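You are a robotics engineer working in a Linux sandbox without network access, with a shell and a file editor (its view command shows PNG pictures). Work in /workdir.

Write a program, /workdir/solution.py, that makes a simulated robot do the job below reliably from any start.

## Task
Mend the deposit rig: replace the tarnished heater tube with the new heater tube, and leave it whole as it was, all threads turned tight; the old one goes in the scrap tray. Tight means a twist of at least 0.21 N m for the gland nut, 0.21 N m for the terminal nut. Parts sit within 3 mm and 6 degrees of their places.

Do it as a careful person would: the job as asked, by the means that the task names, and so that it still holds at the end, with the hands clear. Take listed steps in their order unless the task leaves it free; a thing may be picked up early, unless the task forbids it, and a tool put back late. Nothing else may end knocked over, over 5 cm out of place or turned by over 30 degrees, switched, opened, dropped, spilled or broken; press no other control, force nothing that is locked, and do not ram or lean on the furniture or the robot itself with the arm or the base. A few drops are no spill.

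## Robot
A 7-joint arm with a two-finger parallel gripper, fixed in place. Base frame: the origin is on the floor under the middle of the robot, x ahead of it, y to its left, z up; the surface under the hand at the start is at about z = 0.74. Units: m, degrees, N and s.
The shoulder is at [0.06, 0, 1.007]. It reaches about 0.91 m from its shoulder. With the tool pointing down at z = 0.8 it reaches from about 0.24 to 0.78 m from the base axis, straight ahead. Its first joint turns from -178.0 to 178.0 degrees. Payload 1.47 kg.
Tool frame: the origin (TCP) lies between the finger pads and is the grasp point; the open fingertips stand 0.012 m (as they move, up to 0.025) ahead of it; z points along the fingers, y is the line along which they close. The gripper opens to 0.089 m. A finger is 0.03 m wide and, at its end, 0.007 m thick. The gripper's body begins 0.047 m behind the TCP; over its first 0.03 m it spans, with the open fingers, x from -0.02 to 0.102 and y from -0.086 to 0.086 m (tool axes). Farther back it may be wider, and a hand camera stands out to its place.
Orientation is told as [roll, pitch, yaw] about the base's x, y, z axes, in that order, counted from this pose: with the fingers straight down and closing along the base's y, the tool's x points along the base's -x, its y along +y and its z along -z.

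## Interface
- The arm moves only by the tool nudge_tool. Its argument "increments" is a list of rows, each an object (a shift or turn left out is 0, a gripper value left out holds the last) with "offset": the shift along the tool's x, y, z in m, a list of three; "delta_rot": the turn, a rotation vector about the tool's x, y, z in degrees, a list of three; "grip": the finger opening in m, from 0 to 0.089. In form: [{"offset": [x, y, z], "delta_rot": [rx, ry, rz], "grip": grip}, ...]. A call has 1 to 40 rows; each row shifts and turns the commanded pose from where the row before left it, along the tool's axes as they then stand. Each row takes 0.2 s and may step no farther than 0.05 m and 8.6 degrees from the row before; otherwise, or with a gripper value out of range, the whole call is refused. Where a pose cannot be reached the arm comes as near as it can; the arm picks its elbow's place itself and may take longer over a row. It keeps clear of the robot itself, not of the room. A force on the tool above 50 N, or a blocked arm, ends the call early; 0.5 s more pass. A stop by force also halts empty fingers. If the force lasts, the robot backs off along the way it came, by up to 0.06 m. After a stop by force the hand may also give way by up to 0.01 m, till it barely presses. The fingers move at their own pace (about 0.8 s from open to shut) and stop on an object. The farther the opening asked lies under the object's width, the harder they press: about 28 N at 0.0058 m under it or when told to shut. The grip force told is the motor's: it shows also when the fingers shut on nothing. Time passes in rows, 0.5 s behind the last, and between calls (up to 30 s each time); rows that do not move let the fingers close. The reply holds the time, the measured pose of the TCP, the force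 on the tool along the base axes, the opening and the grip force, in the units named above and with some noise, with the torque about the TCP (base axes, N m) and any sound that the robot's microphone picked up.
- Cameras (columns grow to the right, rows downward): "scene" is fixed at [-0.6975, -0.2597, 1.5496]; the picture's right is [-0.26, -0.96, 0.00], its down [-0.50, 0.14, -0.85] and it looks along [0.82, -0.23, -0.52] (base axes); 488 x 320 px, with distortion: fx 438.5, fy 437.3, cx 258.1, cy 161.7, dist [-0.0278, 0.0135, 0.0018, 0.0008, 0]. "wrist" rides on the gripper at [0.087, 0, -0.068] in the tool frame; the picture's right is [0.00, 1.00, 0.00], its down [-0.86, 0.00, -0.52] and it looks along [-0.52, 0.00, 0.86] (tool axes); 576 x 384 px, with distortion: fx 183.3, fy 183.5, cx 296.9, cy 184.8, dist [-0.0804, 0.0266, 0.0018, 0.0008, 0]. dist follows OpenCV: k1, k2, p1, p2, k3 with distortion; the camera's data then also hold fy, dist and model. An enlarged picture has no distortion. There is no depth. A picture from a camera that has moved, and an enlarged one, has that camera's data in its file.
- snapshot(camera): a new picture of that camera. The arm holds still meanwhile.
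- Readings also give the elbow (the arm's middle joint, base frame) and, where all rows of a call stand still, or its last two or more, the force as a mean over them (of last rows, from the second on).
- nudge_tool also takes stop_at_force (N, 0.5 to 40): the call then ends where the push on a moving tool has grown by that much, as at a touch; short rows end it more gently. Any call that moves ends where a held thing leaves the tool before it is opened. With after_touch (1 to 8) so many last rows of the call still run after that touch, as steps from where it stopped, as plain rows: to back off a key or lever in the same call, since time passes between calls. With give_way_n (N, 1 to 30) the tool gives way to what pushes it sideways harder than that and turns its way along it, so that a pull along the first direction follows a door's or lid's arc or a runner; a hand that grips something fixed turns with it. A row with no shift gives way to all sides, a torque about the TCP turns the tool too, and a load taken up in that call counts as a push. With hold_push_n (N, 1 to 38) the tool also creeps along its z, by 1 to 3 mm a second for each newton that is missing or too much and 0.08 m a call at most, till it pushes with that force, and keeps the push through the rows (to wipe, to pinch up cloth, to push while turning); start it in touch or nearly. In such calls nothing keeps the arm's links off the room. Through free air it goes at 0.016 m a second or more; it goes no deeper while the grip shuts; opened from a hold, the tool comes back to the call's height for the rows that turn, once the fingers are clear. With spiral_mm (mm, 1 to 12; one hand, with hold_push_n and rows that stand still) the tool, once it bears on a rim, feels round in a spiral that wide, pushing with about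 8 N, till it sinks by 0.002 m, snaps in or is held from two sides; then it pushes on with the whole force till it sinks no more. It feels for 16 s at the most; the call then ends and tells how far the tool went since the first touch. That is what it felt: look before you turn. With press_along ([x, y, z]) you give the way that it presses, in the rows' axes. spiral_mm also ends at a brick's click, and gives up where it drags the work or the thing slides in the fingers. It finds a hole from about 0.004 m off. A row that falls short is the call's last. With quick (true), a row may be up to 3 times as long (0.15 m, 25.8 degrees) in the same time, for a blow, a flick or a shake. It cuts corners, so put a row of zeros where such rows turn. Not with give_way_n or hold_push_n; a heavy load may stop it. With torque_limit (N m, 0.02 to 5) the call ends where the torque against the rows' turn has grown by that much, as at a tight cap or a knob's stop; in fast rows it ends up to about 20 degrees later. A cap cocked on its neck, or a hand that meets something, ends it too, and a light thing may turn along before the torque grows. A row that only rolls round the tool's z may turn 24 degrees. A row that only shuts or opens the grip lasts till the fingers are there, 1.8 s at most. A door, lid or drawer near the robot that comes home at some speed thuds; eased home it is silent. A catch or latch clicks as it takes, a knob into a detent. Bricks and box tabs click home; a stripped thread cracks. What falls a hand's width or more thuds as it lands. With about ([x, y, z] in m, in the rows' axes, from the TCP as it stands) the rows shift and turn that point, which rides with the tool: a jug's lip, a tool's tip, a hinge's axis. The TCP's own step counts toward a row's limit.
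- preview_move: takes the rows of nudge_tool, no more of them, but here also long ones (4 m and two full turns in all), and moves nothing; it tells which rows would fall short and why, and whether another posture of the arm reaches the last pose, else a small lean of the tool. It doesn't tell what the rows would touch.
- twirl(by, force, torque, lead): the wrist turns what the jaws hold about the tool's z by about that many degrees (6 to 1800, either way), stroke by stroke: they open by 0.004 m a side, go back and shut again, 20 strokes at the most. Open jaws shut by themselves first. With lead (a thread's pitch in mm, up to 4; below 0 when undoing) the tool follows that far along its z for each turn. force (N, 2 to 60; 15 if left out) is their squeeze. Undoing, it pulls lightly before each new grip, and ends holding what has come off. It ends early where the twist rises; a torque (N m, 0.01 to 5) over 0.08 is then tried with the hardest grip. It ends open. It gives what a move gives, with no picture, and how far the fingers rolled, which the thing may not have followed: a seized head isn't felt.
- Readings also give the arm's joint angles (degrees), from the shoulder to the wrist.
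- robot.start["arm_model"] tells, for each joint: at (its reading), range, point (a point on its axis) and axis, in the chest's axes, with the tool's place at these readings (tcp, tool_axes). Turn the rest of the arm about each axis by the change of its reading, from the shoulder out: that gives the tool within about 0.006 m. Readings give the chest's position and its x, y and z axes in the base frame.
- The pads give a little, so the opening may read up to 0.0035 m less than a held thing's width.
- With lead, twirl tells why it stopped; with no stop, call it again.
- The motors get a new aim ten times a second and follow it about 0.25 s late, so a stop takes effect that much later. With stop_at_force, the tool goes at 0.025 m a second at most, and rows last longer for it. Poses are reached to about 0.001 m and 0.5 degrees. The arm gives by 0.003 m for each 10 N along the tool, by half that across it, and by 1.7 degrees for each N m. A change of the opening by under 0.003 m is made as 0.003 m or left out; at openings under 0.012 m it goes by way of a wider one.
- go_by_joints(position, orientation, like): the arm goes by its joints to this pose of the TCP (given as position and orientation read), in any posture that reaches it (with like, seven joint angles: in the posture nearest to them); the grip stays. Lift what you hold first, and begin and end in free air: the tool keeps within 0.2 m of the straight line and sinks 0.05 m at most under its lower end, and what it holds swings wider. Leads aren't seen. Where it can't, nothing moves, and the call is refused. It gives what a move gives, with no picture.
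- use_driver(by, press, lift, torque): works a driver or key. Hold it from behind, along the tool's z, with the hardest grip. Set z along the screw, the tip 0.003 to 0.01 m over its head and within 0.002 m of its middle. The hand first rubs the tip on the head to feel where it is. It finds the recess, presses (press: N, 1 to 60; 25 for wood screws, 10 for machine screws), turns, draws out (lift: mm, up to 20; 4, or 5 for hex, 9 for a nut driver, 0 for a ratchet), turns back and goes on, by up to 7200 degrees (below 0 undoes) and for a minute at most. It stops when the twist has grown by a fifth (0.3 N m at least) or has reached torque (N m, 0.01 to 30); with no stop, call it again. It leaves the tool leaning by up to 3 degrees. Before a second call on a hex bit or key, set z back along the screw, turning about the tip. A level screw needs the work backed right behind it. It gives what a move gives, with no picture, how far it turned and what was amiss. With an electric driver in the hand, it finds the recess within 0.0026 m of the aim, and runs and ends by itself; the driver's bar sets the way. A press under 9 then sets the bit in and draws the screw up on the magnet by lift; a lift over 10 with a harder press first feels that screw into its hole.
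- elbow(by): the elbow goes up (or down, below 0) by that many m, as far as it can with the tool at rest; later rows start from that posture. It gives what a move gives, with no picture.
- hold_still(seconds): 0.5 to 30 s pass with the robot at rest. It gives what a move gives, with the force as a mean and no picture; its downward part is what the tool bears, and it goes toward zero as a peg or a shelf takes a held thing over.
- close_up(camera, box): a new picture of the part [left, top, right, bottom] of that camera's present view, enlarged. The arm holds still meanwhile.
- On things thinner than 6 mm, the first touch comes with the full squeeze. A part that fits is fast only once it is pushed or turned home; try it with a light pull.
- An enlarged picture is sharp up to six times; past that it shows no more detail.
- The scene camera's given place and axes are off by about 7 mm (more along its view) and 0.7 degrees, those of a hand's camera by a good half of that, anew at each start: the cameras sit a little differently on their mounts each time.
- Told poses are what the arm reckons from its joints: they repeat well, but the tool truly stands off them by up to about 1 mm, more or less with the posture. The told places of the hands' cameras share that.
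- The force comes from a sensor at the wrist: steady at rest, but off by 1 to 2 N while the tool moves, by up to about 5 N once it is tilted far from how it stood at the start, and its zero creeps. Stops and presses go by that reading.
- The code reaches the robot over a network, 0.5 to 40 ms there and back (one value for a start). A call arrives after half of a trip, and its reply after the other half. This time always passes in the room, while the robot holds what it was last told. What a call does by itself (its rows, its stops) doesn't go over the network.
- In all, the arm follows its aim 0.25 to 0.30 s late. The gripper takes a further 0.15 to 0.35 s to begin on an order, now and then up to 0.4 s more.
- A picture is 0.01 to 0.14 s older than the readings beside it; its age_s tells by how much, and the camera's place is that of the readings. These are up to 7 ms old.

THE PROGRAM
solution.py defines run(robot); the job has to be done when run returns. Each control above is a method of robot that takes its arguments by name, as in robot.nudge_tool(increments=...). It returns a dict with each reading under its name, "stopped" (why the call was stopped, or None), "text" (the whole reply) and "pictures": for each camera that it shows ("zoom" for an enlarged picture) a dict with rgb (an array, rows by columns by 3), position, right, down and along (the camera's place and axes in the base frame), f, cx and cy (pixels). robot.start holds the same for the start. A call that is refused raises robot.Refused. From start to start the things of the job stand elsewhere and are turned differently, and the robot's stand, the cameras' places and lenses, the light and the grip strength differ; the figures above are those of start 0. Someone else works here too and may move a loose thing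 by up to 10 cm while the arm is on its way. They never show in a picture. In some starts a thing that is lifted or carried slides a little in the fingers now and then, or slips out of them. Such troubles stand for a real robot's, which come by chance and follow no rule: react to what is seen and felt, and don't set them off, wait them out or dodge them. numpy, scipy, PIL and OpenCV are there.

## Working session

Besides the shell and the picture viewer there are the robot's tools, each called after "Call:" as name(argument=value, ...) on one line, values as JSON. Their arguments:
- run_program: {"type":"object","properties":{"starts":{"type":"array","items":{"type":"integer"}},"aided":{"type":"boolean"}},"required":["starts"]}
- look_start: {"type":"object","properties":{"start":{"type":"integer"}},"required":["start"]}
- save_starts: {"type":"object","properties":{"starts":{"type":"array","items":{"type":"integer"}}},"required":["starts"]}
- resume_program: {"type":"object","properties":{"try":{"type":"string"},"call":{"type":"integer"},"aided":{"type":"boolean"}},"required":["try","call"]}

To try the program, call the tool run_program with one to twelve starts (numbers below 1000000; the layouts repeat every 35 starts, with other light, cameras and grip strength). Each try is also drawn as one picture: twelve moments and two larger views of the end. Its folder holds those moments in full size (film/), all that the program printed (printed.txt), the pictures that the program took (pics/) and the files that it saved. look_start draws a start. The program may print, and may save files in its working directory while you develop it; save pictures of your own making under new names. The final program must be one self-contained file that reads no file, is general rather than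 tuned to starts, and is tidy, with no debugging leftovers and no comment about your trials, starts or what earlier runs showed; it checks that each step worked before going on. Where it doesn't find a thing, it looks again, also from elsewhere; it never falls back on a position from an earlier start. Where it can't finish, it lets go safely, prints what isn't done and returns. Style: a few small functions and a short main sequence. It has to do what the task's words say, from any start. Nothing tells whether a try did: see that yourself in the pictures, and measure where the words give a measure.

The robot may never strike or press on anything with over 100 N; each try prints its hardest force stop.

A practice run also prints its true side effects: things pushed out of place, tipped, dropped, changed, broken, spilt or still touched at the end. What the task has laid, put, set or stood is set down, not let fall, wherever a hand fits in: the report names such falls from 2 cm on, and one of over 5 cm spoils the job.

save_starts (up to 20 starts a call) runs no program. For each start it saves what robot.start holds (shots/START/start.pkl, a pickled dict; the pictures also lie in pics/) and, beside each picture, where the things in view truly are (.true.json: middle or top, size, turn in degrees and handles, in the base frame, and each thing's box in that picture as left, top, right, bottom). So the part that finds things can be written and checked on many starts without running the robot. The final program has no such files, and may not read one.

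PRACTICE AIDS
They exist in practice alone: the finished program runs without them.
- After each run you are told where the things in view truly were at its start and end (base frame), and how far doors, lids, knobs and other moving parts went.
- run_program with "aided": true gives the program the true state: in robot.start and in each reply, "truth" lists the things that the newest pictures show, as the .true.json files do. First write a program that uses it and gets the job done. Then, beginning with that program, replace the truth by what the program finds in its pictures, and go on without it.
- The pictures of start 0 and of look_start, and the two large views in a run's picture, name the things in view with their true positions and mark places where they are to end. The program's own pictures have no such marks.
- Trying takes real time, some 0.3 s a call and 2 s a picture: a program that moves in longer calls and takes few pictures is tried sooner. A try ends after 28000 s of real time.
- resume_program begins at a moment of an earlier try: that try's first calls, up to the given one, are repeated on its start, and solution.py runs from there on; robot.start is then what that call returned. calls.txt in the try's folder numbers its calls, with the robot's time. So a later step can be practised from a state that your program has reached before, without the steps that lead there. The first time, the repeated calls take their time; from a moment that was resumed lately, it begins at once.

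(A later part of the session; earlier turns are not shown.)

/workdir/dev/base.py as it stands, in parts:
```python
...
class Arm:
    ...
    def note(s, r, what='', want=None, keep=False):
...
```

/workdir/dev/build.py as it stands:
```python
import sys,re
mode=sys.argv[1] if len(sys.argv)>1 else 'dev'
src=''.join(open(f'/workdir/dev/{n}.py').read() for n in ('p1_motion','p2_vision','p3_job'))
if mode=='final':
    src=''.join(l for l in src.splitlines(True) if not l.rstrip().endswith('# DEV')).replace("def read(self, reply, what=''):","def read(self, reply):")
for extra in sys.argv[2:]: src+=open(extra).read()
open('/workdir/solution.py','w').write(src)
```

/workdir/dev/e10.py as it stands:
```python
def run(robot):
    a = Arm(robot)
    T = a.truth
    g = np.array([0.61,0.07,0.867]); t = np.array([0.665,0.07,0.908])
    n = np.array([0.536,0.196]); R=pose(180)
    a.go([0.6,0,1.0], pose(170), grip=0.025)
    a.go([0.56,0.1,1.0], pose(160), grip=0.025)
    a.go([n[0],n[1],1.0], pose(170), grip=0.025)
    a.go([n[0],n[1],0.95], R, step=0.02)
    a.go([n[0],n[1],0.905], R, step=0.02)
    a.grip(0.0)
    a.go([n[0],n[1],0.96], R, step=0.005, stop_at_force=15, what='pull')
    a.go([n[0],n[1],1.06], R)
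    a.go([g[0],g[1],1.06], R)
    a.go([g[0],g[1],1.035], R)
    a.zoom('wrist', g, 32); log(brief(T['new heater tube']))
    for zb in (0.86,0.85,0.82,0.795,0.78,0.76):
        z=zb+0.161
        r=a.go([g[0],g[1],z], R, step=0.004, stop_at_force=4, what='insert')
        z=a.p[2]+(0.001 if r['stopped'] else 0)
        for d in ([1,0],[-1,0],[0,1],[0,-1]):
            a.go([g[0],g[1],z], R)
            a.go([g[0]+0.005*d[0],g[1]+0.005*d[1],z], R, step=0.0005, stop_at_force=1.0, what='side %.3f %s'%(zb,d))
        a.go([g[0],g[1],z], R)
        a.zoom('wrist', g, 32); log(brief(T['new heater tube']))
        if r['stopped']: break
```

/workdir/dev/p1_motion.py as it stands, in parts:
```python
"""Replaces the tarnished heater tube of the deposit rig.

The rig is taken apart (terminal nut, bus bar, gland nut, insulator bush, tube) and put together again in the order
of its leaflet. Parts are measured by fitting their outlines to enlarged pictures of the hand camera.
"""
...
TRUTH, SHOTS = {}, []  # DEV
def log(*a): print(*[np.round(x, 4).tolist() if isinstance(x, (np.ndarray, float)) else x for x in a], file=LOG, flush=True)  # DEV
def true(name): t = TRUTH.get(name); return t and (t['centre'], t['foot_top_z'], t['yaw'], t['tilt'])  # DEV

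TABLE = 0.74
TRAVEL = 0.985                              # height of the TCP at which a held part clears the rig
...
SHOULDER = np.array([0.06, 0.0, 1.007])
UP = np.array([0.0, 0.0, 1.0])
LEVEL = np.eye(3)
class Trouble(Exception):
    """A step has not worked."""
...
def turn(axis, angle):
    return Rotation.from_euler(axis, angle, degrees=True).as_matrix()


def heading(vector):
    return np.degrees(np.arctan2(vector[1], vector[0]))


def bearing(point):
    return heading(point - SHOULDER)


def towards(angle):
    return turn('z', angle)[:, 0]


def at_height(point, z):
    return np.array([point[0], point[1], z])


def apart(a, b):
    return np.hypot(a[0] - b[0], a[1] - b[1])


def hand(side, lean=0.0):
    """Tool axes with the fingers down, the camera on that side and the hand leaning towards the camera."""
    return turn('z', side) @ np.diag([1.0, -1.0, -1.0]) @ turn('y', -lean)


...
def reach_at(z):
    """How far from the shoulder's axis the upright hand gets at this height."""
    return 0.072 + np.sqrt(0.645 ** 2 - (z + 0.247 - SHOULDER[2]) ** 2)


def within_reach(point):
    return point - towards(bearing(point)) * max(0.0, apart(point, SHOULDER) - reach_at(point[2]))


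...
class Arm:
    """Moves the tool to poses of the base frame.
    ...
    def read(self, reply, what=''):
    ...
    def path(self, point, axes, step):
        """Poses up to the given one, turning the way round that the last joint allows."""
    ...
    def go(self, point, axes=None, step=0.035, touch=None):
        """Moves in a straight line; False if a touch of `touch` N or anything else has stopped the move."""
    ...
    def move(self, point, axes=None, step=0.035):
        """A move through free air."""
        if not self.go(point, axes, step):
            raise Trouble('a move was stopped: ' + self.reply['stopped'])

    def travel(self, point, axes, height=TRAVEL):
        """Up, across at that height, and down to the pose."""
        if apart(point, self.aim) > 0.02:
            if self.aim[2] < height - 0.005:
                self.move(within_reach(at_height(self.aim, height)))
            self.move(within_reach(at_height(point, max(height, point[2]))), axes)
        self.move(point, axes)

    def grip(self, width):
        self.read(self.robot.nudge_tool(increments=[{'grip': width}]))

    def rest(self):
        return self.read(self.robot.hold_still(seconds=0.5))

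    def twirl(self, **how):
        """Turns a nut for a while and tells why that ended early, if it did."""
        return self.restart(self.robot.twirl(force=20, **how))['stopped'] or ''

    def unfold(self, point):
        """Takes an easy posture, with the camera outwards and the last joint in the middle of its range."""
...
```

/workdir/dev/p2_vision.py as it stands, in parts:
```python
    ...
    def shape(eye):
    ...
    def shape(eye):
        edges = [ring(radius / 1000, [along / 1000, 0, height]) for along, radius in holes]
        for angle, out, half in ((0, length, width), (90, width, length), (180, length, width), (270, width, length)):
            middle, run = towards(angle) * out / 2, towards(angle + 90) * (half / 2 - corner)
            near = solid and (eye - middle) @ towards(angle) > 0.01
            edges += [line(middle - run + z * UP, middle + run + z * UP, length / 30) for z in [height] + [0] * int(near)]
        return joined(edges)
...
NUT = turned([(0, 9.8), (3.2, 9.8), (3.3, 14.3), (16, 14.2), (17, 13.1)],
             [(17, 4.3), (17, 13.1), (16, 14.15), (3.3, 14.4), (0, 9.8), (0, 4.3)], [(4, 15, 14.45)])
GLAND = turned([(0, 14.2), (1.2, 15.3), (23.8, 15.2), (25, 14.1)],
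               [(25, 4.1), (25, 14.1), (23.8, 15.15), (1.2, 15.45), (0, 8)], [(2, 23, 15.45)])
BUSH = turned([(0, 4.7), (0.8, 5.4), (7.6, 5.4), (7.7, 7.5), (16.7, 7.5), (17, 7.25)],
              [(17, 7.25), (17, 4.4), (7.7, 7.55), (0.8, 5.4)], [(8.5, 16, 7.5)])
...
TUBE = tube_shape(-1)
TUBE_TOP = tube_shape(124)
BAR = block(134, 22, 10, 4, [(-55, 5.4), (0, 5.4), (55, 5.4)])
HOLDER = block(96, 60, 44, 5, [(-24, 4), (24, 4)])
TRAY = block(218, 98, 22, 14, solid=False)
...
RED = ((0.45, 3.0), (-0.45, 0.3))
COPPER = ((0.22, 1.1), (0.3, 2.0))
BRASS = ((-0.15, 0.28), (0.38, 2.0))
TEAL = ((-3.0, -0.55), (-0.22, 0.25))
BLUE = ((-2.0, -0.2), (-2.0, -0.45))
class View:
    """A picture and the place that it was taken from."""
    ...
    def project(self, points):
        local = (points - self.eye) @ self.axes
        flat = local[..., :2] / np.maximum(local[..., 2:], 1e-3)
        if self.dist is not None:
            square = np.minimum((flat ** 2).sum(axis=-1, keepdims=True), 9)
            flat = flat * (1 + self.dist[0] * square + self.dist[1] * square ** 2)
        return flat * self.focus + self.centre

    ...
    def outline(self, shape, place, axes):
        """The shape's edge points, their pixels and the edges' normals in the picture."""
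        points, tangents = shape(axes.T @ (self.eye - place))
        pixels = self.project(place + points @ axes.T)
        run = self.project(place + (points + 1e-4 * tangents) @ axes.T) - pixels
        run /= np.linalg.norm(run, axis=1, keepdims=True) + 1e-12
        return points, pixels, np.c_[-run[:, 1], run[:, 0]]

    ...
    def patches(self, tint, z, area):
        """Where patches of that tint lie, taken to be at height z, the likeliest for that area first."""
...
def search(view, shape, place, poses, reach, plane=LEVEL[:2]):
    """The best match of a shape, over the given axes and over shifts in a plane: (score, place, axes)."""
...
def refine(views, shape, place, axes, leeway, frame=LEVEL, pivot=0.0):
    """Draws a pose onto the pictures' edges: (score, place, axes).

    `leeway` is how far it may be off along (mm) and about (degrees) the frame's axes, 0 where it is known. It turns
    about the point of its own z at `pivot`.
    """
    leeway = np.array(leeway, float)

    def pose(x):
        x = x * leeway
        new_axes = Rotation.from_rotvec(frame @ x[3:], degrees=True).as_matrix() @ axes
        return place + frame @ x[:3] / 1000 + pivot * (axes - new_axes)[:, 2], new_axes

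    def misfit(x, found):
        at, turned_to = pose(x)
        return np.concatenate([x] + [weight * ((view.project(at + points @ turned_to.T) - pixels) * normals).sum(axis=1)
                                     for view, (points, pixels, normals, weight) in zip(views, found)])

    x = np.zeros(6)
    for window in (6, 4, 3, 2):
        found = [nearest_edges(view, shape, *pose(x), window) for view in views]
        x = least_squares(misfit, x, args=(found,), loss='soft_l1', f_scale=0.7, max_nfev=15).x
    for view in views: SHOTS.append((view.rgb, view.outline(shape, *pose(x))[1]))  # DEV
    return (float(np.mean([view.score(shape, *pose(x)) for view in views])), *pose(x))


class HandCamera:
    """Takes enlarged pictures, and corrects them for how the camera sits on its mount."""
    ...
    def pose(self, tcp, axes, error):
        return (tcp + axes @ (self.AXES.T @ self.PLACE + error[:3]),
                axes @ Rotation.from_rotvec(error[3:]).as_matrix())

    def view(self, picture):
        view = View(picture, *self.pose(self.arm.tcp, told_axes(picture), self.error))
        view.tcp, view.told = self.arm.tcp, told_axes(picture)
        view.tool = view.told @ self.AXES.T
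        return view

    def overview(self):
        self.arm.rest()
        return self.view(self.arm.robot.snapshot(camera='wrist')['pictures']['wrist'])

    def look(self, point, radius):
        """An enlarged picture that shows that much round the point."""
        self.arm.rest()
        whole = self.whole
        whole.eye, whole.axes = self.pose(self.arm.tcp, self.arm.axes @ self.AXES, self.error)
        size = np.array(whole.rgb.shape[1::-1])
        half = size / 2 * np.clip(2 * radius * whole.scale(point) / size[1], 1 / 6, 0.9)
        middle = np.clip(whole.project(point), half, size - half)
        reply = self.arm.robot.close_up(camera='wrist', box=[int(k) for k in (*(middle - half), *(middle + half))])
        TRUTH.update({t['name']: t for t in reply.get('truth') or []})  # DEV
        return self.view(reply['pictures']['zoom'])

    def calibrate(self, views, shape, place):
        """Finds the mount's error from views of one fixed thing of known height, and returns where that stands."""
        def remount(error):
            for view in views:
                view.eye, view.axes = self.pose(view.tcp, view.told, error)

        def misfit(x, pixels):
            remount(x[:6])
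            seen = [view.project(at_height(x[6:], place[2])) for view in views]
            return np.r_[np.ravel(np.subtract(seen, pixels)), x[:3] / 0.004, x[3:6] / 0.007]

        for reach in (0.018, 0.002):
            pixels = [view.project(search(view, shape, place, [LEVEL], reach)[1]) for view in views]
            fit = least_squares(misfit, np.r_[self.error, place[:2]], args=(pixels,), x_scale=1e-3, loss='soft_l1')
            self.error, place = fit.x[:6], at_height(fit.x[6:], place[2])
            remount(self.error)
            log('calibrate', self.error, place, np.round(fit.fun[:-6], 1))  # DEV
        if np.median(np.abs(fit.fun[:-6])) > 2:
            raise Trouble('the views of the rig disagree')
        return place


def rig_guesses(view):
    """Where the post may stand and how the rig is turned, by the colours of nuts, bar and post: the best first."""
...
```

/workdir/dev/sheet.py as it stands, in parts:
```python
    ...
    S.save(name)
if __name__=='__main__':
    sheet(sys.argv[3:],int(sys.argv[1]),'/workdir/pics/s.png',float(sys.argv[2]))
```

View /workdir/pics/s.png

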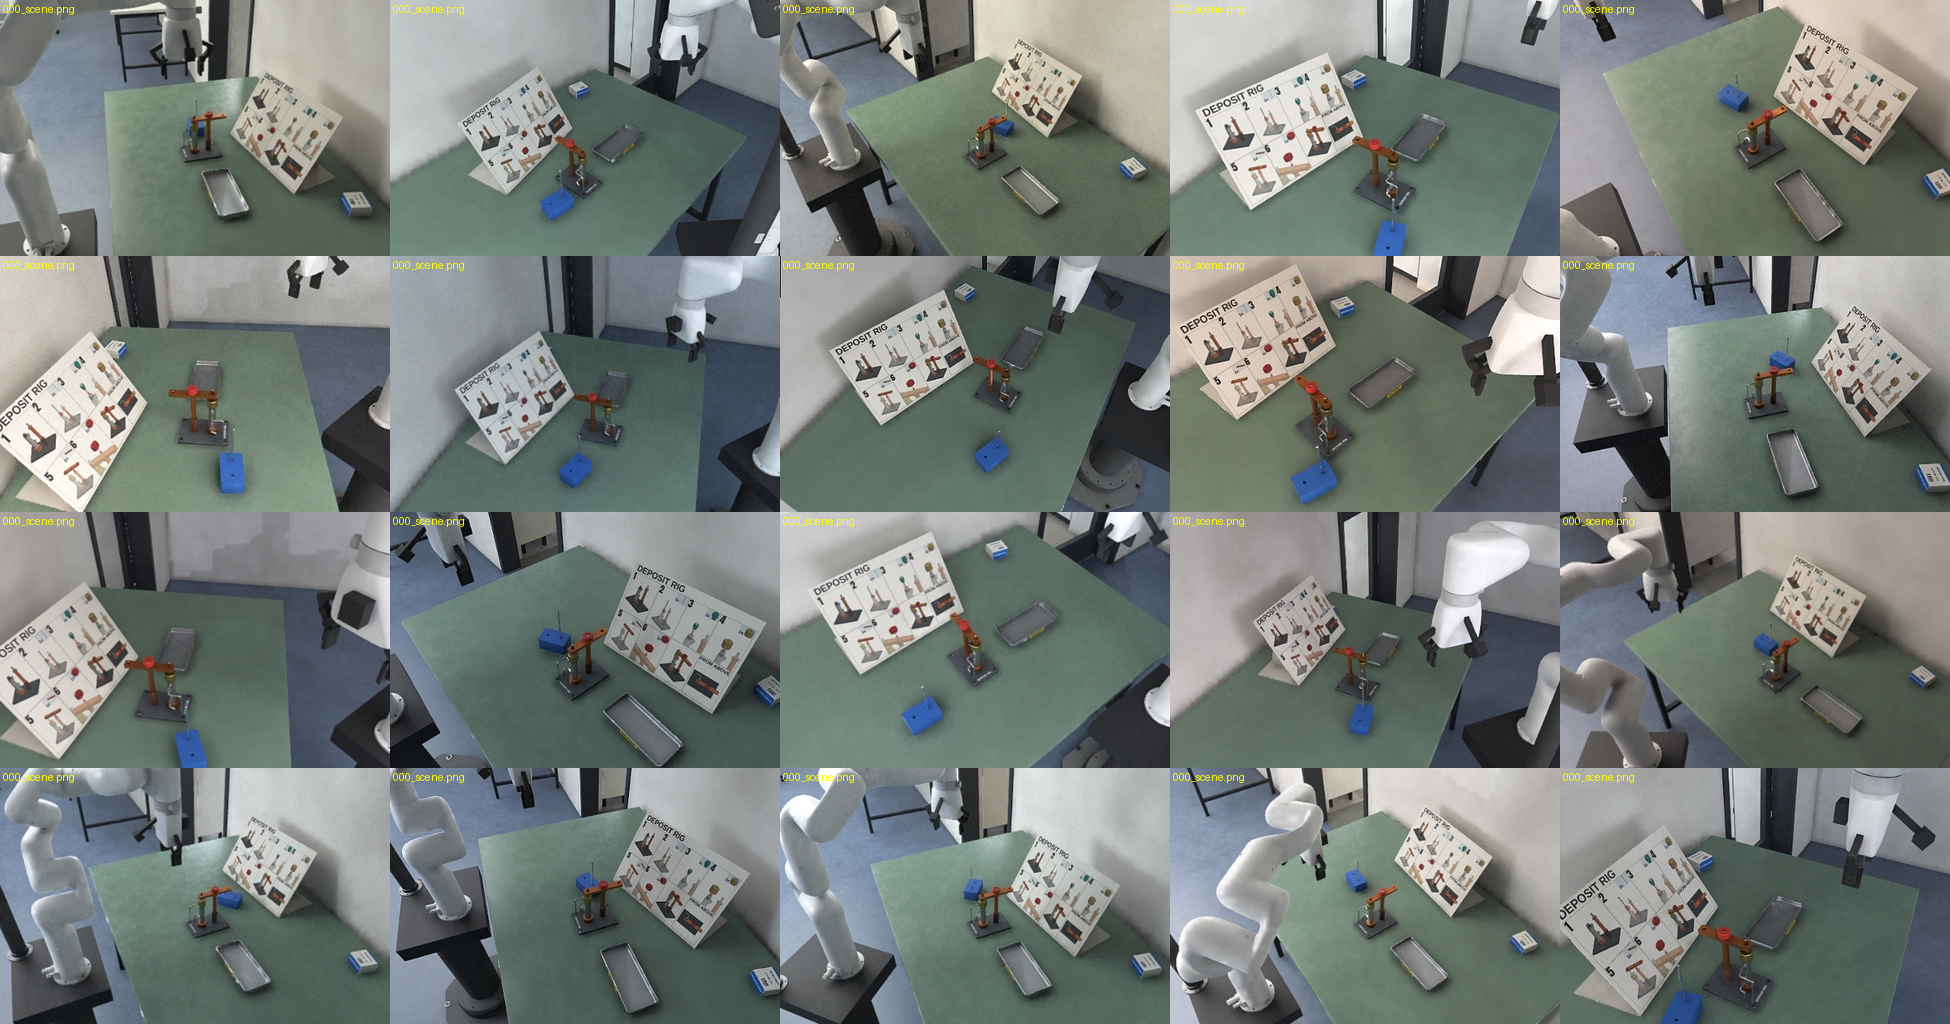

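```bash
cd /workdir && python3 - <<'E'
import re
s=open('dev/p2_vision.py').read()
a=s.index('    def look(self, point, radius):'); b=s.index('    def calibrate(self')
s=s[:a]+'''    def look(self, shape, place, axes, margin):
        """An enlarged picture of a shape in that pose, with that much room round it."""
        self.arm.rest()
        whole = self.whole
        whole.eye, whole.axes = self.pose(self.arm.tcp, self.arm.axes @ self.AXES, self.error)
        size = np.array(whole.rgb.shape[1::-1])
        corners = place + shape(axes.T @ (whole.eye - place))[0] @ axes.T
        pixels = np.vstack([whole.project(corners + shift * margin) for shift in (*whole.axes.T[:2], *-whole.axes.T[:2])])
        low, high = np.clip(pixels.min(axis=0), 0, size), np.clip(pixels.max(axis=0), 0, size)
        half = size / 2 * np.clip(((high - low) / size).max(), 1 / 6, 0.9)
        middle = np.clip((low + high) / 2, half, size - half)
        reply = self.arm.robot.close_up(camera='wrist', box=[int(k) for k in (*(middle - half), *(middle + half))])
        TRUTH.update({t['name']: t for t in reply.get('truth') or []})  # DEV
        return self.view(reply['pictures']['zoom'])

    def sight(self, shape, place, reach, poses=(LEVEL,)):
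        """Measures a thing that stands at a known height: (score, place, axes)."""
        view = self.look(shape, place, poses[len(poses) // 2], reach + 0.003)
        _, place, axes = search(view, shape, place, poses, reach)
        return refine([view], shape, place, axes, [2, 2, 0, 0, 0, 3 * (len(poses) > 1)])

'''+s[b:]
s=s.replace("        return view\n\n    def overview","        keep(view)  # DEV\n        return view\n\n    def overview")
s=s.replace("    for view in views: SHOTS.append((view.rgb, view.outline(shape, *pose(x))[1]))  # DEV\n","    for view in views: note(view, shape, place, axes, *pose(x))  # DEV\n")
open('dev/p2_vision.py','w').write(s)
s=open('dev/p1_motion.py').read()
s=s.replace("def true(name):","def keep(view): view.n = len(SHOTS); SHOTS.append(dict(n=view.n, truth=dict(TRUTH), fits=[], **{k: getattr(view, k) for k in ('eye', 'axes', 'focus', 'centre', 'dist', 'tcp', 'tool', 'rgb')}))  # DEV\ndef note(view, shape, p0, a0, p, a): hasattr(view, 'n') and SHOTS[view.n]['fits'].append(dict(shape=[k for k, v in globals().items() if v is shape], p0=p0, a0=a0, p=p, a=a, score=view.score(shape, p, a), pixels=view.outline(shape, p, a)[1]))  # DEV\ndef true(name):")
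open('dev/p1_motion.py','w').write(s)
E
cat > dev/p3_job.py <<'E'


# ---------------------------------------------------------------- the parts

TUBE_LENGTH = 0.161
SPAN = 0.055                                # from the bore to the post
ENTRY = 0.922                               # a part's foot at this height is clear of the tube and the stud
SEEN = 0.42                                 # an outline with this score has been seen


@dataclass(eq=False)
class Part:
    name: str
    shape: object
    tint: tuple
    area: float                             # seen from above
    width: float                            # between the fingers
    hold: float                             # height of the TCP above its foot
    seat: float                             # height of its foot in the whole rig
    rest: float                             # ... and when it has only been put on
    pitch: float = 0.0                      # of its thread, in mm
    home: object = None                     # where its foot belongs
    place: object = None                    # where it was last seen or left
    axes: object = None

    def poses(self, spread=6):
        """The ways that it may be turned, standing as it last stood."""
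        if self.shape is not BAR:
            return [LEVEL]
        return [turn('z', heading(self.axes[:, 0]) + yaw) for yaw in np.arange(-spread, spread + 1, 2)]


class Job:
    def __init__(self, robot):
        self.arm = Arm(robot)
        self.camera = HandCamera(self.arm)
        self.nut = Part('terminal nut', NUT, RED, 0.0008, 0.028, 0.028, 0.900, 0.909, 1.25)
        self.bar = Part('bus bar', BAR, COPPER, 0.003, 0.022, 0.0275, 0.890, 0.890)
        self.gland = Part('gland nut', GLAND, BRASS, 0.0009, 0.030, 0.033, 0.855, 0.862, 1.5)
        self.bush = Part('insulator bush', BUSH, TEAL, 0.00025, 0.015, 0.035, 0.857, 0.857)
        self.old = Part('tarnished heater tube', TUBE, COPPER, 0.0008, 0.006, 0.161, 0.754, 0.754)
        self.new = Part('new heater tube', TUBE, None, 0.0008, 0.006, 0.161, 0.754, 0.754)
        self.held = None

    # ------------------------------------------------------------ finding the rig

    def rig_candidates(self):
        guesses = [g for picture in self.arm.robot.start['pictures'].values() for g in rig_guesses(View(picture))]
        spots = [place for score, place, _ in sorted(guesses, key=lambda g: -g[0]) if score > 3]
        for spot in spots + [SHOULDER + 0.55 * towards(side) for side in (0, -45, 45, -90, 90)]:
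            self.arm.unfold(within_reach(at_height(spot - 0.1 * towards(bearing(spot)), 1.1)))
            for score, place, yaw in rig_guesses(self.camera.overview()):
                log('rig guess', score, place, yaw)  # DEV
                if score > 3:
                    yield at_height(place, self.nut.seat), yaw

    def find_rig(self):
        for post, yaw in self.rig_candidates():
            try:
                return self.measure_rig(post, yaw)
            except Trouble as trouble:
                log('trouble', trouble)  # DEV
                self.arm.move(within_reach(at_height(self.arm.aim, 1.08)))
        raise Trouble('the rig was not found')

    def measure_rig(self, post, yaw):
        arm, camera = self.arm, self.camera
        arm.move(within_reach(at_height(post, 1.02)), hand(bearing(post)))
        score, post, _ = camera.sight(NUT, post, 0.03)
        log('first sight', score, post, true('terminal nut'))  # DEV
        if score < SEEN:
            raise Trouble('the terminal nut is not there')
        views = []
        for side, z in ((0, 1.02), (-100, 1.02), (-100, 0.945), (0, 0.945), (100, 0.945), (100, 1.02)):
            arm.move(within_reach(at_height(post, z)), hand(bearing(post) + side))
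            views.append(camera.look(NUT, post, LEVEL, 0.018))
        post = camera.calibrate(views, NUT, post)
        self.bar.axes = turn('z', yaw)
        score, _, axes = camera.sight(BAR, at_height(post, self.bar.seat), 0.002, self.bar.poses(20))
        log('bar', score, heading(axes[:, 0]), true('bus bar'))  # DEV
        if score < SEEN:
            raise Trouble('the bus bar is not there')
        self.yaw = heading(axes[:, 0])
        self.bore = at_height(post - SPAN * towards(self.yaw), TABLE)
        for part in (self.nut, self.bar, self.gland, self.bush, self.old, self.new):
            part.home = at_height(post if part in (self.nut, self.bar) else self.bore, part.seat)
            part.place, part.axes = part.home, axes

    def on_bench(self, along, left, z=TABLE):
        return at_height(self.bore + turn('z', self.yaw) @ [along, left, 0], z)

    # ------------------------------------------------------------ handling a part

    def hover(self, part, side):
        """Looks at a part from close above where it should stand; False if it is not there."""
        self.arm.travel(within_reach(part.place + (part.hold + 0.05) * UP), hand(side))
        score, place, axes = self.camera.sight(part.shape, part.place, 0.012, part.poses())
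        log('hover', part.name, score, place, heading(axes[:, 0]), true(part.name))  # DEV
        if score > SEEN:
            part.place, part.axes = place, axes
        return score > SEEN

    def reach_for(self, part, tcp, axes):
        """Brings the open fingers round a part, along their own direction."""
        self.arm.grip(part.width + 0.016)
        self.arm.move(tcp - 0.04 * axes[:, 2], axes)
        if not self.arm.go(tcp, step=0.01, touch=6):
            raise Trouble(f'the fingers met something at the {part.name}')

    def close_on(self, part):
        self.arm.grip(0.0)
        self.note_hold(part)

    def note_hold(self, part):
        if abs(self.arm.width - part.width) > 0.003:
            raise Trouble(f'the {part.name} is not in the fingers')
        self.held = part
        self.offset, self.attitude = self.arm.axes.T @ (part.place - self.arm.tcp), self.arm.axes.T @ part.axes

    def lift(self, by):
        if not self.arm.go(self.arm.aim + by * UP, step=0.01, touch=15):
            raise Trouble(f'the {self.held.name} has not come up')

    def foot(self):
        return self.arm.tcp + self.arm.axes @ self.offset

    def measure_hold(self):
        """Measures how the held part sits in the fingers."""
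        part = self.held
        view = self.camera.look(part.shape, self.foot(), self.arm.axes @ self.attitude, 0.008)
        tool = view.tool
        place, axes = view.tcp + tool @ self.offset, tool @ self.attitude
        pivot = (view.tcp + 0.018 * tool[:, 2] - place) @ axes[:, 2]
        score, place, axes = refine([view], part.shape, place, axes, [2, 1, 2, 0.5, 2, 0], tool, pivot)
        log('hold', part.name, score, 'was', self.offset * 1000, 'is', tool.T @ (place - view.tcp) * 1000, 'z', tool.T @ axes[:, 2], place, true(part.name))  # DEV
        if score < SEEN - 0.1:
            raise Trouble(f'the {part.name} is not seen in the fingers')
        self.offset, self.attitude = tool.T @ (place - view.tcp), tool.T @ axes

    def upright(self, side):
        """The tool's axes that hold the held part upright, with the camera on that side."""
        axes = hand(side)
        axes = Rotation.align_vectors([UP], [axes @ self.attitude[:, 2]])[0].as_matrix() @ axes
        if self.held.shape is BAR:
            axes = turn('z', (side - heading(axes @ self.attitude[:, 0]) + 90) % 180 - 90) @ axes
        return axes

    def bring(self, foot, axes, **how):
        return self.arm.go(foot - axes @ self.offset, axes, **how)

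    def carry(self, foot, side, clear=ENTRY + 0.02):
        axes = self.upright(side)
        self.arm.travel(foot - axes @ self.offset, axes, max(TRAVEL, clear - (axes @ self.offset)[2]))

    def let_go(self):
        part, self.held = self.held, None
        part.place, part.axes = self.foot(), self.arm.axes @ self.attitude
        self.arm.grip(part.width + 0.012)

    def withdraw(self):
        self.arm.move(within_reach(self.arm.aim - 0.05 * self.arm.aim_axes[:, 2]), step=0.02)

    def set_down(self, spot):
        side = self.yaw - 90
        self.carry(spot + 0.03 * UP, side)
        self.measure_hold()
        axes = self.upright(side)
        self.bring(spot + 0.012 * UP, axes)
        self.bring(spot - 0.01 * UP, axes, step=0.002, touch=3)
        log('set down', self.foot())  # DEV
        part = self.held
        self.let_go()
        part.place = at_height(part.place, TABLE)
        self.withdraw()

    # ------------------------------------------------------------ taking apart

    def unscrew(self, part):
        for _ in range(8):
            stop = self.arm.twirl(by=-1500, lead=-part.pitch)
            if 'come off' in stop:
                part.place = at_height(part.place, self.arm.tcp[2] - part.hold)
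                return self.note_hold(part)
            if stop:
                break
        raise Trouble(f'the {part.name} has not come off its thread')

    def take_off(self, part, spot):
        if not self.hover(part, self.yaw):
            raise Trouble(f'the {part.name} is not on the rig')
        part.home = part.place
        self.reach_for(part, part.place + part.hold * UP, hand(self.yaw))
        self.unscrew(part) if part.pitch else self.close_on(part)
        self.lift(ENTRY - self.foot()[2])
        self.set_down(spot)

    def find_tray(self, place, yaw, reach, spread):
        poses = [turn('z', yaw + k) for k in np.arange(-spread, spread + 1, 3)]
        score, place, axes = self.camera.sight(TRAY, place, reach, poses)
        log('tray', score, place, heading(axes[:, 0]), true('scrap tray'))  # DEV
        if score < SEEN:
            raise Trouble('the scrap tray was not found')
        return place, heading(axes[:, 0])

    def scrap_old_tube(self):
        arm, tube = self.arm, self.old
        arm.travel(at_height(self.bore, 0.97), hand(self.yaw))
        score, tube.place, _ = self.camera.sight(TUBE_TOP, tube.home, 0.005)
        log('old tube', score, tube.place, true(tube.name))  # DEV
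        axes = hand(bearing(self.bore) + 235, 60)
        tcp = tube.place + 0.143 * UP - 0.02 * axes[:, 2]
        arm.move(tcp - 0.04 * axes[:, 2] + 0.06 * UP, axes)
        self.reach_for(tube, tcp, axes)
        self.close_on(tube)
        self.lift(ENTRY - tube.seat)
        arm.move(self.on_bench(0.02, -0.15, 1.05), hand(self.yaw - 90, 60))
        arm.move(self.on_bench(0.02, -0.15, 0.95), hand(self.yaw - 90, -30))
        tray, side = self.find_tray(self.on_bench(0.04, -0.25), self.yaw - 90, 0.11, 30)
        axes = hand(side, -30)
        foot = tray + TUBE_LENGTH / 2 * towards(side)
        self.bring(foot + 0.06 * UP, axes)
        self.measure_hold()
        self.bring(foot + 0.03 * UP, axes)
        self.bring(foot, axes, step=0.002, touch=3)
        self.let_go()
        arm.move(arm.aim + 0.1 * UP)
        self.camera.overview()  # DEV
        log('scrapped', true(tube.name))  # DEV
        arm.move(self.on_bench(0, -0.12, TRAVEL), hand(self.yaw))

    # ------------------------------------------------------------ putting together

    def find_holder(self):
        self.arm.travel(within_reach(self.on_bench(-0.02, 0.12, 1.04)), hand(self.yaw), 1.04)
        for patch in self.camera.overview().patches(BLUE, TABLE + 0.03, 0.008):
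            self.arm.move(within_reach(at_height(patch, TRAVEL)), hand(bearing(patch)))
            poses = [turn('z', yaw) for yaw in range(0, 180, 4)]
            score, place, axes = self.camera.sight(HOLDER, at_height(patch, TABLE), 0.025, poses)
            log('holder', patch, score, place, heading(axes[:, 0]), true('heater tube holder'))  # DEV
            if score > SEEN:
                return place, axes
        raise Trouble('the holder was not found')

    def take_new_tube(self):
        arm, tube = self.arm, self.new
        holder, axes = self.find_holder()
        holes = [holder + axes @ [along, 0, 0.004] for along in (-0.024, 0.024)]
        found = [self.camera.sight(TUBE_TOP, hole, 0.005) for hole in holes]
        log('holes', [(round(f[0], 2), np.round(f[1], 4)) for f in found], true(tube.name))  # DEV
        _, place, _ = max(found, key=lambda f: f[0])
        beyond = max(0.0, apart(place, SHOULDER) - reach_at(0.96))
        axes = hand(bearing(place), -np.degrees(np.arcsin(min(beyond / 0.2, 0.5))))
        tcp = place + 0.141 * UP - 0.02 * axes[:, 2]
        arm.move(tcp - 0.05 * axes[:, 2], axes)
        score, tube.place, tube.axes = self.camera.sight(TUBE_TOP, place, 0.004)
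        log('new tube', score, tube.place, true(tube.name))  # DEV
        if score < SEEN:
            raise Trouble('the new tube is not in its holder')
        self.reach_for(tube, tcp + tube.place - place, axes)
        self.close_on(tube)
        self.lift(0.052)

    def lower_onto(self, top, side):
        """Lowers the held part past `top`, where it enters, to where it comes to rest."""
        part = self.held
        end = at_height(part.home, part.rest - 0.005)
        self.measure_hold()
        axes = self.upright(side)
        self.bring(top + 0.008 * UP, axes)
        self.measure_hold()  # DEV
        for shift in [np.zeros(3)] + [size * towards(way) for size in (0.001, 0.002) for way in range(0, 360, 60)]:
            self.bring(top + shift + 0.004 * UP, axes) if self.foot()[2] > top[2] - 0.01 else None
            if self.foot()[2] < top[2] - 0.01 or self.bring(top + shift - 0.006 * UP, axes, step=0.002, touch=4):
                self.bring(at_height(end + shift, self.foot()[2] + 0.002), axes) if shift.any() else None
                self.bring(end + shift, axes, step=0.004, touch=4)
            log('lowered', part.name, shift, self.foot())  # DEV
            if self.foot()[2] < part.rest + 0.002:
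                return
        raise Trouble(f'the {part.name} does not go on')

    def fit_new_tube(self):
        self.take_new_tube()
        top = at_height(self.gland.home, 0.8645)
        self.new.home = at_height(top, self.new.seat)
        self.carry(top + 0.02 * UP, self.yaw)
        self.lower_onto(top, self.yaw)
        self.let_go()
        self.withdraw()

    def find_loose(self, part):
        side = self.yaw - 90
        if self.hover(part, side):
            return
        self.arm.move(within_reach(at_height(self.arm.aim, TRAVEL)))
        for patch in self.camera.overview().patches(part.tint, TABLE + 0.01, part.area):
            log('patch', patch, true(part.name))  # DEV
            if apart(patch, part.place) < 0.13:
                part.place = at_height(patch, TABLE)
                if self.hover(part, side):
                    return
        raise Trouble(f'the {part.name} was not found')

    def tighten(self, part):
        self.arm.move(at_height(part.home, part.rest + part.hold), hand(self.yaw))
        for _ in range(6):
            stop = self.arm.twirl(by=1800, lead=part.pitch, torque=0.3)
            if 'torque asked for' in stop:
                return
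            if stop:
                break
        raise Trouble(f'the {part.name} has not come tight')

    def put_back(self, part):
        top = at_height(part.home, 0.915)
        if part is self.bush:
            score, place, _ = self.camera.sight(TUBE_TOP, self.new.home, 0.004)
            log('tube top', score, place, true(self.new.name))  # DEV
            top = at_height(place, 0.915)
        self.find_loose(part)
        side = heading(part.axes[:, 0]) if part is self.bar else self.yaw - 90
        self.reach_for(part, part.place + part.hold * UP, hand(side))
        self.close_on(part)
        self.measure_hold()  # DEV
        self.lift(0.02)
        self.carry(top + 0.02 * UP, self.yaw)
        self.lower_onto(top, self.yaw)
        self.let_go()
        if part.pitch:
            self.tighten(part)
        self.withdraw()
        part.place = part.home
        self.hover(part, self.yaw)


def steps(job):
    return [
        ('find the rig', job.find_rig),
        ('take off the terminal nut', lambda: job.take_off(job.nut, job.on_bench(-0.14, -0.08))),
        ('take off the bus bar', lambda: job.take_off(job.bar, job.on_bench(-0.21, -0.15))),
        ('take off the gland nut', lambda: job.take_off(job.gland, job.on_bench(-0.14, -0.15))),
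        ('take off the insulator bush', lambda: job.take_off(job.bush, job.on_bench(-0.14, -0.22))),
        ('scrap the old tube', job.scrap_old_tube),
        ('fit the new tube', job.fit_new_tube),
        ('put back the insulator bush', lambda: job.put_back(job.bush)),
        ('put back the gland nut', lambda: job.put_back(job.gland)),
        ('put back the bus bar', lambda: job.put_back(job.bar)),
        ('put back the terminal nut', lambda: job.put_back(job.nut)),
    ]


def run(robot):
    job = Job(robot)
    for name, step in steps(job):
        log('=====', name)  # DEV
        try:
            step()
        except Trouble as trouble:
            print(f'Not done: {name} ({trouble}).')
            job.camera.overview()  # DEV
            log('truth', [(k, true(k)) for k in TRUTH])  # DEV
            return
        finally:  # DEV
            dump()  # DEV
E
python3 - <<'E'
s=open('/workdir/dev/p1_motion.py').read()
s=s.replace("def true(name):","def dump(): pickle.dump([dict(s, rgb=cv2.imencode('.jpg', s['rgb'], [1, 97, cv2.IMWRITE_JPEG_SAMPLING_FACTOR, cv2.IMWRITE_JPEG_SAMPLING_FACTOR_444])[1]) for s in SHOTS], open('shots.pkl', 'wb'))  # DEV\ndef true(name):")
open('/workdir/dev/p1_motion.py','w').write(s)
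E
python3 dev/build.py dev && cd dev && python3 -c "
import sys; sys.path.insert(0,'/workdir'); import solution, cv2, scipy; print(cv2.__version__, scipy.__version__, cv2.IMWRITE_JPEG_SAMPLING_FACTOR_444)"; df -h /workdir | tail -1
```

```text
4.12.0 1.16.1 1118481
/dev/vda        252G  1.6G   80G   2% /
```

Call:
run_program(starts=[3], aided=true)

```text
start 3: the program crashed; ended at 559 s after 174 calls; force stops 0; side effects: none; picture: runs/022_start3/film.png
truly, at the start (base frame, m): new heater tube middle [0.536, 0.196, 0.824], turned -72.0 degrees; bus bar middle [0.665, 0.07, 0.895], turned 0.0 degrees; gland nut middle [0.61, 0.07, 0.867], turned 0.0 degrees; terminal nut middle [0.665, 0.07, 0.908], turned 0.0 degrees; tray top [0.65, -0.18, 0.744], turned -90.0 degrees
truly, at the end (base frame, m): new heater tube middle [0.61, 0.07, 0.835], turned -96.0 degrees; insulator bush middle [0.42, -0.207, 0.748], turned -89.0 degrees; bus bar middle [0.4, -0.078, 0.745], turned -90.0 degrees; gland nut middle [0.469, -0.079, 0.753], turned -89.0 degrees; terminal nut middle [0.469, -0.009, 0.748], turned -92.0 degrees; tarnished heater tube middle [0.648, -0.182, 0.747], turned 0.0 degrees; tray top [0.65, -0.18, 0.744], turned -90.0 degrees; scrap tray middle [0.65, -0.18, 0.751], turned -90.0 degrees; heater tube holder middle [0.529, 0.219, 0.762], turned -72.0 degrees
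Not done: put back the insulator bush (the insulator bush is not in the fingers).
Traceback (most recent call last):
  File "solution.py", line 851, in run
    step()
    ~~~~^^
  File "solution.py", line 839, in <lambda>
    ('put back the insulator bush', lambda: job.put_back(job.bush)),
                                            ~~~~~~~~~~~~^^^^^^^^^^
  File "solution.py", line 817, in put_back
    self.close_on(part)
    ~~~~~~~~~~~~~^^^^^^
  File "solution.py", line 607, in close_on
    self.note_hold(part)
    ~~~~~~~~~~~~~~^^^^^^
  File "solution.py", line 611, in note_hold
    raise Trouble(f'the {part.name} is not in the fingers')
<run_path>.Trouble: the insulator bush is not in the fingers

During handling of the above exception, another exception occurred:

Traceback (most recent call last):
  File "solution.py", line 855, in run
    log('truth', [(k, true(k)) for k in TRUTH])  # DEV
                      ~~~~^^^
  File "solution.py", line 19, in true
    def true(name): t = TRUTH.get(name); return t and (t['centre'], t['foot_top_z'], t['yaw'], t['tilt'])  # DEV
                                                       ~^^^^^^^^^^
KeyError: 'centre'
```

```bash
cd /workdir; grep -v '^   \.' runs/022_start3/log.txt | cut -c1-330; tail -14 runs/022_start3/log.txt | cut -c1-250; cat > dev/fits.py <<'E'
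"""fits.py RUN first last [cols scale] -> pics/s.png with the fitted outlines"""
import sys,pickle,cv2,glob,numpy as np
def load(run):
    d=glob.glob(f'/workdir/runs/{int(run):03d}_*')[0]
    S=pickle.load(open(d+'/shots.pkl','rb'))
    for s in S: s['rgb']=cv2.imdecode(s['rgb'],1)
    return S
def draw(s,tag=''):
    im=np.ascontiguousarray(s['rgb'][:,:,::-1]).copy()
    for f in s['fits'][-2:]:
        for u,v in f['pixels']:
            if abs(u)<5000 and abs(v)<5000: cv2.circle(im,(int(u*16),int(v*16)),16,(0,255,255),-1,cv2.LINE_AA,4)
    cv2.putText(im,tag+f"{s['n']} "+' '.join(f"{(f['shape'] or ['?'])[0]} {f['score']:.2f}" for f in s['fits'][-3:]),(4,18),0,0.6,(255,0,255),2)
    return im
def sheet(ims,n,scale):
    ims=[cv2.resize(i,(int(576*scale),int(384*scale)),interpolation=cv2.INTER_AREA) for i in ims]
    while len(ims)%n: ims.append(ims[0]*0)
    cv2.imwrite('/workdir/pics/s.png',np.vstack([np.hstack(ims[k:k+n]) for k in range(0,len(ims),n)]))
if __name__=='__main__':
    S=load(sys.argv[1]); a,b=int(sys.argv[2]),int(sys.argv[3])
    sheet([draw(s) for s in S[a:b]],int(sys.argv[4]) if len(sys.argv)>4 else 5,float(sys.argv[5]) if len(sys.argv)>5 else 0.66)
    print(len(S))
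E
python3 dev/fits.py 22 0 40
```

```text
===== find the rig
rig guess 3.2764695 [0.65, 0.062, 0.74] 0.9989
first sight 0.7466 [0.6624, 0.0714, 0.9] ([0.665, 0.07, 0.908], [0.9, 0.917], 0.0, 0)
calibrate [0.0016, -0.0018, 0.0002, 0.0014, -0.0026, -0.002] [0.6644, 0.0705, 0.9] [0.3, -0.4, -0.6, 0.3, 0.6, 0.2, 0.1, 0.1, -0.4, -0.2, 0.1, 0.1]
calibrate [0.0016, -0.0019, -0.0, 0.0013, -0.0028, -0.0021] [0.6645, 0.0705, 0.9] [0.1, -0.2, -0.3, 0.2, 0.5, -0.1, -0.1, -0.0, -0.2, 0.1, 0.0, 0.0]
bar 0.6033 -0.2789 ([0.665, 0.07, 0.895], [0.89, 0.9], 0.0, 0)
===== take off the terminal nut
hover terminal nut 0.751 [0.6644, 0.0706, 0.9] 0.0 ([0.665, 0.07, 0.908], [0.9, 0.917], 0.0, 0)
hold terminal nut 0.8082 was [-0.6548, -0.4755, 28.0063] is [0.3314, -0.0483, 26.8053] z [0.0093, 0.0133, -0.9999] [0.4691, -0.01, 0.7714] ([0.469, -0.01, 0.779], [0.77, 0.788], -92.0, 1)
set down [0.4686, -0.009, 0.7408]
===== take off the bus bar
hover bus bar 0.6649 [0.6638, 0.0705, 0.89] -0.244 ([0.665, 0.07, 0.895], [0.89, 0.9], 0.0, 0)
hold bus bar 0.7616 was [-0.4332, -0.4629, 27.7994] is [0.9462, -0.1029, 26.5057] z [0.0092, 0.0027, -1.0] [0.3984, -0.0789, 0.7712] ([0.399, -0.079, 0.775], [0.77, 0.78], -90.0, 0)
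set down [0.3992, -0.0778, 0.7413]
===== take off the gland nut
hover gland nut 0.6873 [0.6095, 0.0705, 0.855] 0.0 ([0.61, 0.07, 0.867], [0.855, 0.88], 0.0, 0)
hold gland nut 0.8576 was [0.4379, 0.3734, 33.0012] is [0.806, -0.1422, 32.1518] z [-0.0009, 0.0101, -0.9999] [0.4698, -0.0793, 0.771] ([0.47, -0.079, 0.783], [0.77, 0.796], -89.0, 1)
set down [0.4688, -0.0791, 0.7404]
===== take off the insulator bush
hover insulator bush 0.6325 [0.6097, 0.0704, 0.857] 0.0 ([0.61, 0.07, 0.865], [0.857, 0.874], 0.0, 0)
hold insulator bush 0.8116 was [0.012, 0.1307, 35.0998] is [-0.4756, 0.0803, 35.3282] z [0.013, -0.0071, -0.9999] [0.4691, -0.1482, 0.7701] ([0.47, -0.149, 0.779], [0.77, 0.787], -90.0, 0)
set down [0.4693, -0.1492, 0.7399]
===== scrap the old tube
old tube 0.7655 [0.6097, 0.0701, 0.754] ([0.61, 0.07, 0.835], [0.754, 0.915], 0.0, 0)
tray 0.8252 [0.6517, -0.1808, 0.74] -90.4599 ([0.65, -0.18, 0.751], [0.74, 0.762], -90.0, 0)
hold tarnished heater tube 0.7805 was [123.8075, -0.4429, 91.6195] is [124.0783, 0.6363, 87.8313] z [-0.8944, -0.0059, -0.4471] [0.6509, -0.2592, 0.8036] ([0.652, -0.181, 0.799], [0.795, 0.804], 0.0, 90)
scrapped ([0.648, -0.182, 0.747], [0.743, 0.751], 0.0, 90)
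===== fit the new tube
holder [0.5275, 0.2205, 0.77] 0.742 [0.5275, 0.2187, 0.74] 107.7354 ([0.529, 0.219, 0.762], [0.74, 0.784], -72.0, 0)
holes [(0.71, array([0.5355, 0.1962, 0.744 ])), (0.05, array([0.5177, 0.2464, 0.744 ]))] ([0.536, 0.196, 0.824], [0.744, 0.905], -72.0, 0)
new tube 0.6483 [0.5354, 0.1962, 0.744] ([0.536, 0.196, 0.824], [0.744, 0.905], -72.0, 0)
hold new heater tube 0.6877 was [0.5571, 0.0583, 160.599] is [0.8894, -0.0403, 159.5983] z [0.0019, -0.0003, -1.0] [0.6107, 0.0711, 0.8859] ([0.61, 0.07, 0.965], [0.885, 1.046], -95.0, 0)
hold new heater tube 0.7033 was [0.8894, -0.0403, 159.5983] is [1.0084, -0.0414, 159.4198] z [0.0028, -0.0003, -1.0] [0.6094, 0.0707, 0.873] ([0.609, 0.07, 0.952], [0.872, 1.033], -95.0, 0)
lowered new heater tube [0.0, 0.0, 0.0] [0.6103, 0.0704, 0.7552]
===== put back the insulator bush
tube top 0.7067 [0.6092, 0.0703, 0.754] ([0.61, 0.07, 0.835], [0.754, 0.915], -96.0, 0)
hover insulator bush 0.7365 [0.4692, -0.1495, 0.74] 0.0 ([0.47, -0.15, 0.748], [0.74, 0.757], -90.0, 0)
   .  t 544.9 [0.6082, 0.0705, 0.9649] [0.0, 0.2, 179.7] F [-0.1, -0.5, 0.2] T [0.04, -0.01, 0.01] w 0.0182 0.0 q7 25.0  
===== put back the insulator bush
   .  t 546.0 [0.6082, 0.0706, 0.9645] [0.0, 0.1, 179.7] F [0.0, -0.4, 0.1] T [0.03, 0.0, 0.02] w 0.0182 0.1 q7 25.1  
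tube top 0.7067 [0.6092, 0.0703, 0.754] ([0.61, 0.07, 0.835], [0.754, 0.915], -96.0, 0)
   .  t 546.8 [0.6086, 0.0702, 0.9847] [0.1, 0.1, 179.7] F [0.1, -0.3, -0.2] T [0.01, 0.01, 0.01] w 0.0182 0.1 q7 24.2  
   .  t 549.7 [0.4695, -0.1493, 0.9847] [-0.2, 0.0, 89.6] F [0.2, -0.5, 0.0] T [0.05, 0.04, 0.0] w 0.0182 0.1 q7 61.8  
   .  t 551.4 [0.4694, -0.1485, 0.8247] [-0.1, 0.1, 89.8] F [-0.1, -0.4, 0.3] T [0.03, -0.02, 0.01] w 0.0182 0.1 q7 81.5  
   .  t 552.4 [0.4693, -0.1487, 0.8249] [-0.1, 0.1, 89.8] F [-0.2, -0.4, 0.2] T [0.03, -0.02, 0.01] w 0.0182 0.1 q7 81.5  
hover insulator bush 0.7365 [0.4692, -0.1495, 0.74] 0.0 ([0.47, -0.15, 0.748], [0.74, 0.757], -90.0, 0)
   .  t 553.7 [0.4693, -0.1487, 0.8248] [-0.1, 0.1, 89.8] F [-0.1, -0.3, 0.2] T [0.02, -0.02, 0.01] w 0.0307 0.1 q7 81.5  
   .  t 554.5 [0.4697, -0.1486, 0.8153] [-0.1, 0.1, 89.8] F [0.0, 0.0, 0.3] T [-0.03, 0.0, 0.02] w 0.0307 0.0 q7 83.3  
   .  t 556.6 [0.469, -0.1488, 0.7745] [-0.1, 0.1, 89.8] F [-0.2, -0.3, 0.2] T [0.02, -0.02, 0.01] w 0.0307 0.1 q7 89.9  
   .  t 557.9 [0.469, -0.1488, 0.7746] [-0.1, 0.1, 89.8] F [-0.3, -0.3, 0.4] T [0.03, -0.04, 0.01] w 0.0 22.2 q7 89.9  
   .  t 559.0 [0.469, -0.1488, 0.7746] [-0.1, 0.1, 89.8] F [-0.2, -0.3, 0.3] T [0.03, -0.03, 0.01] w 0.0 22.7 q7 89.9  
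31
```

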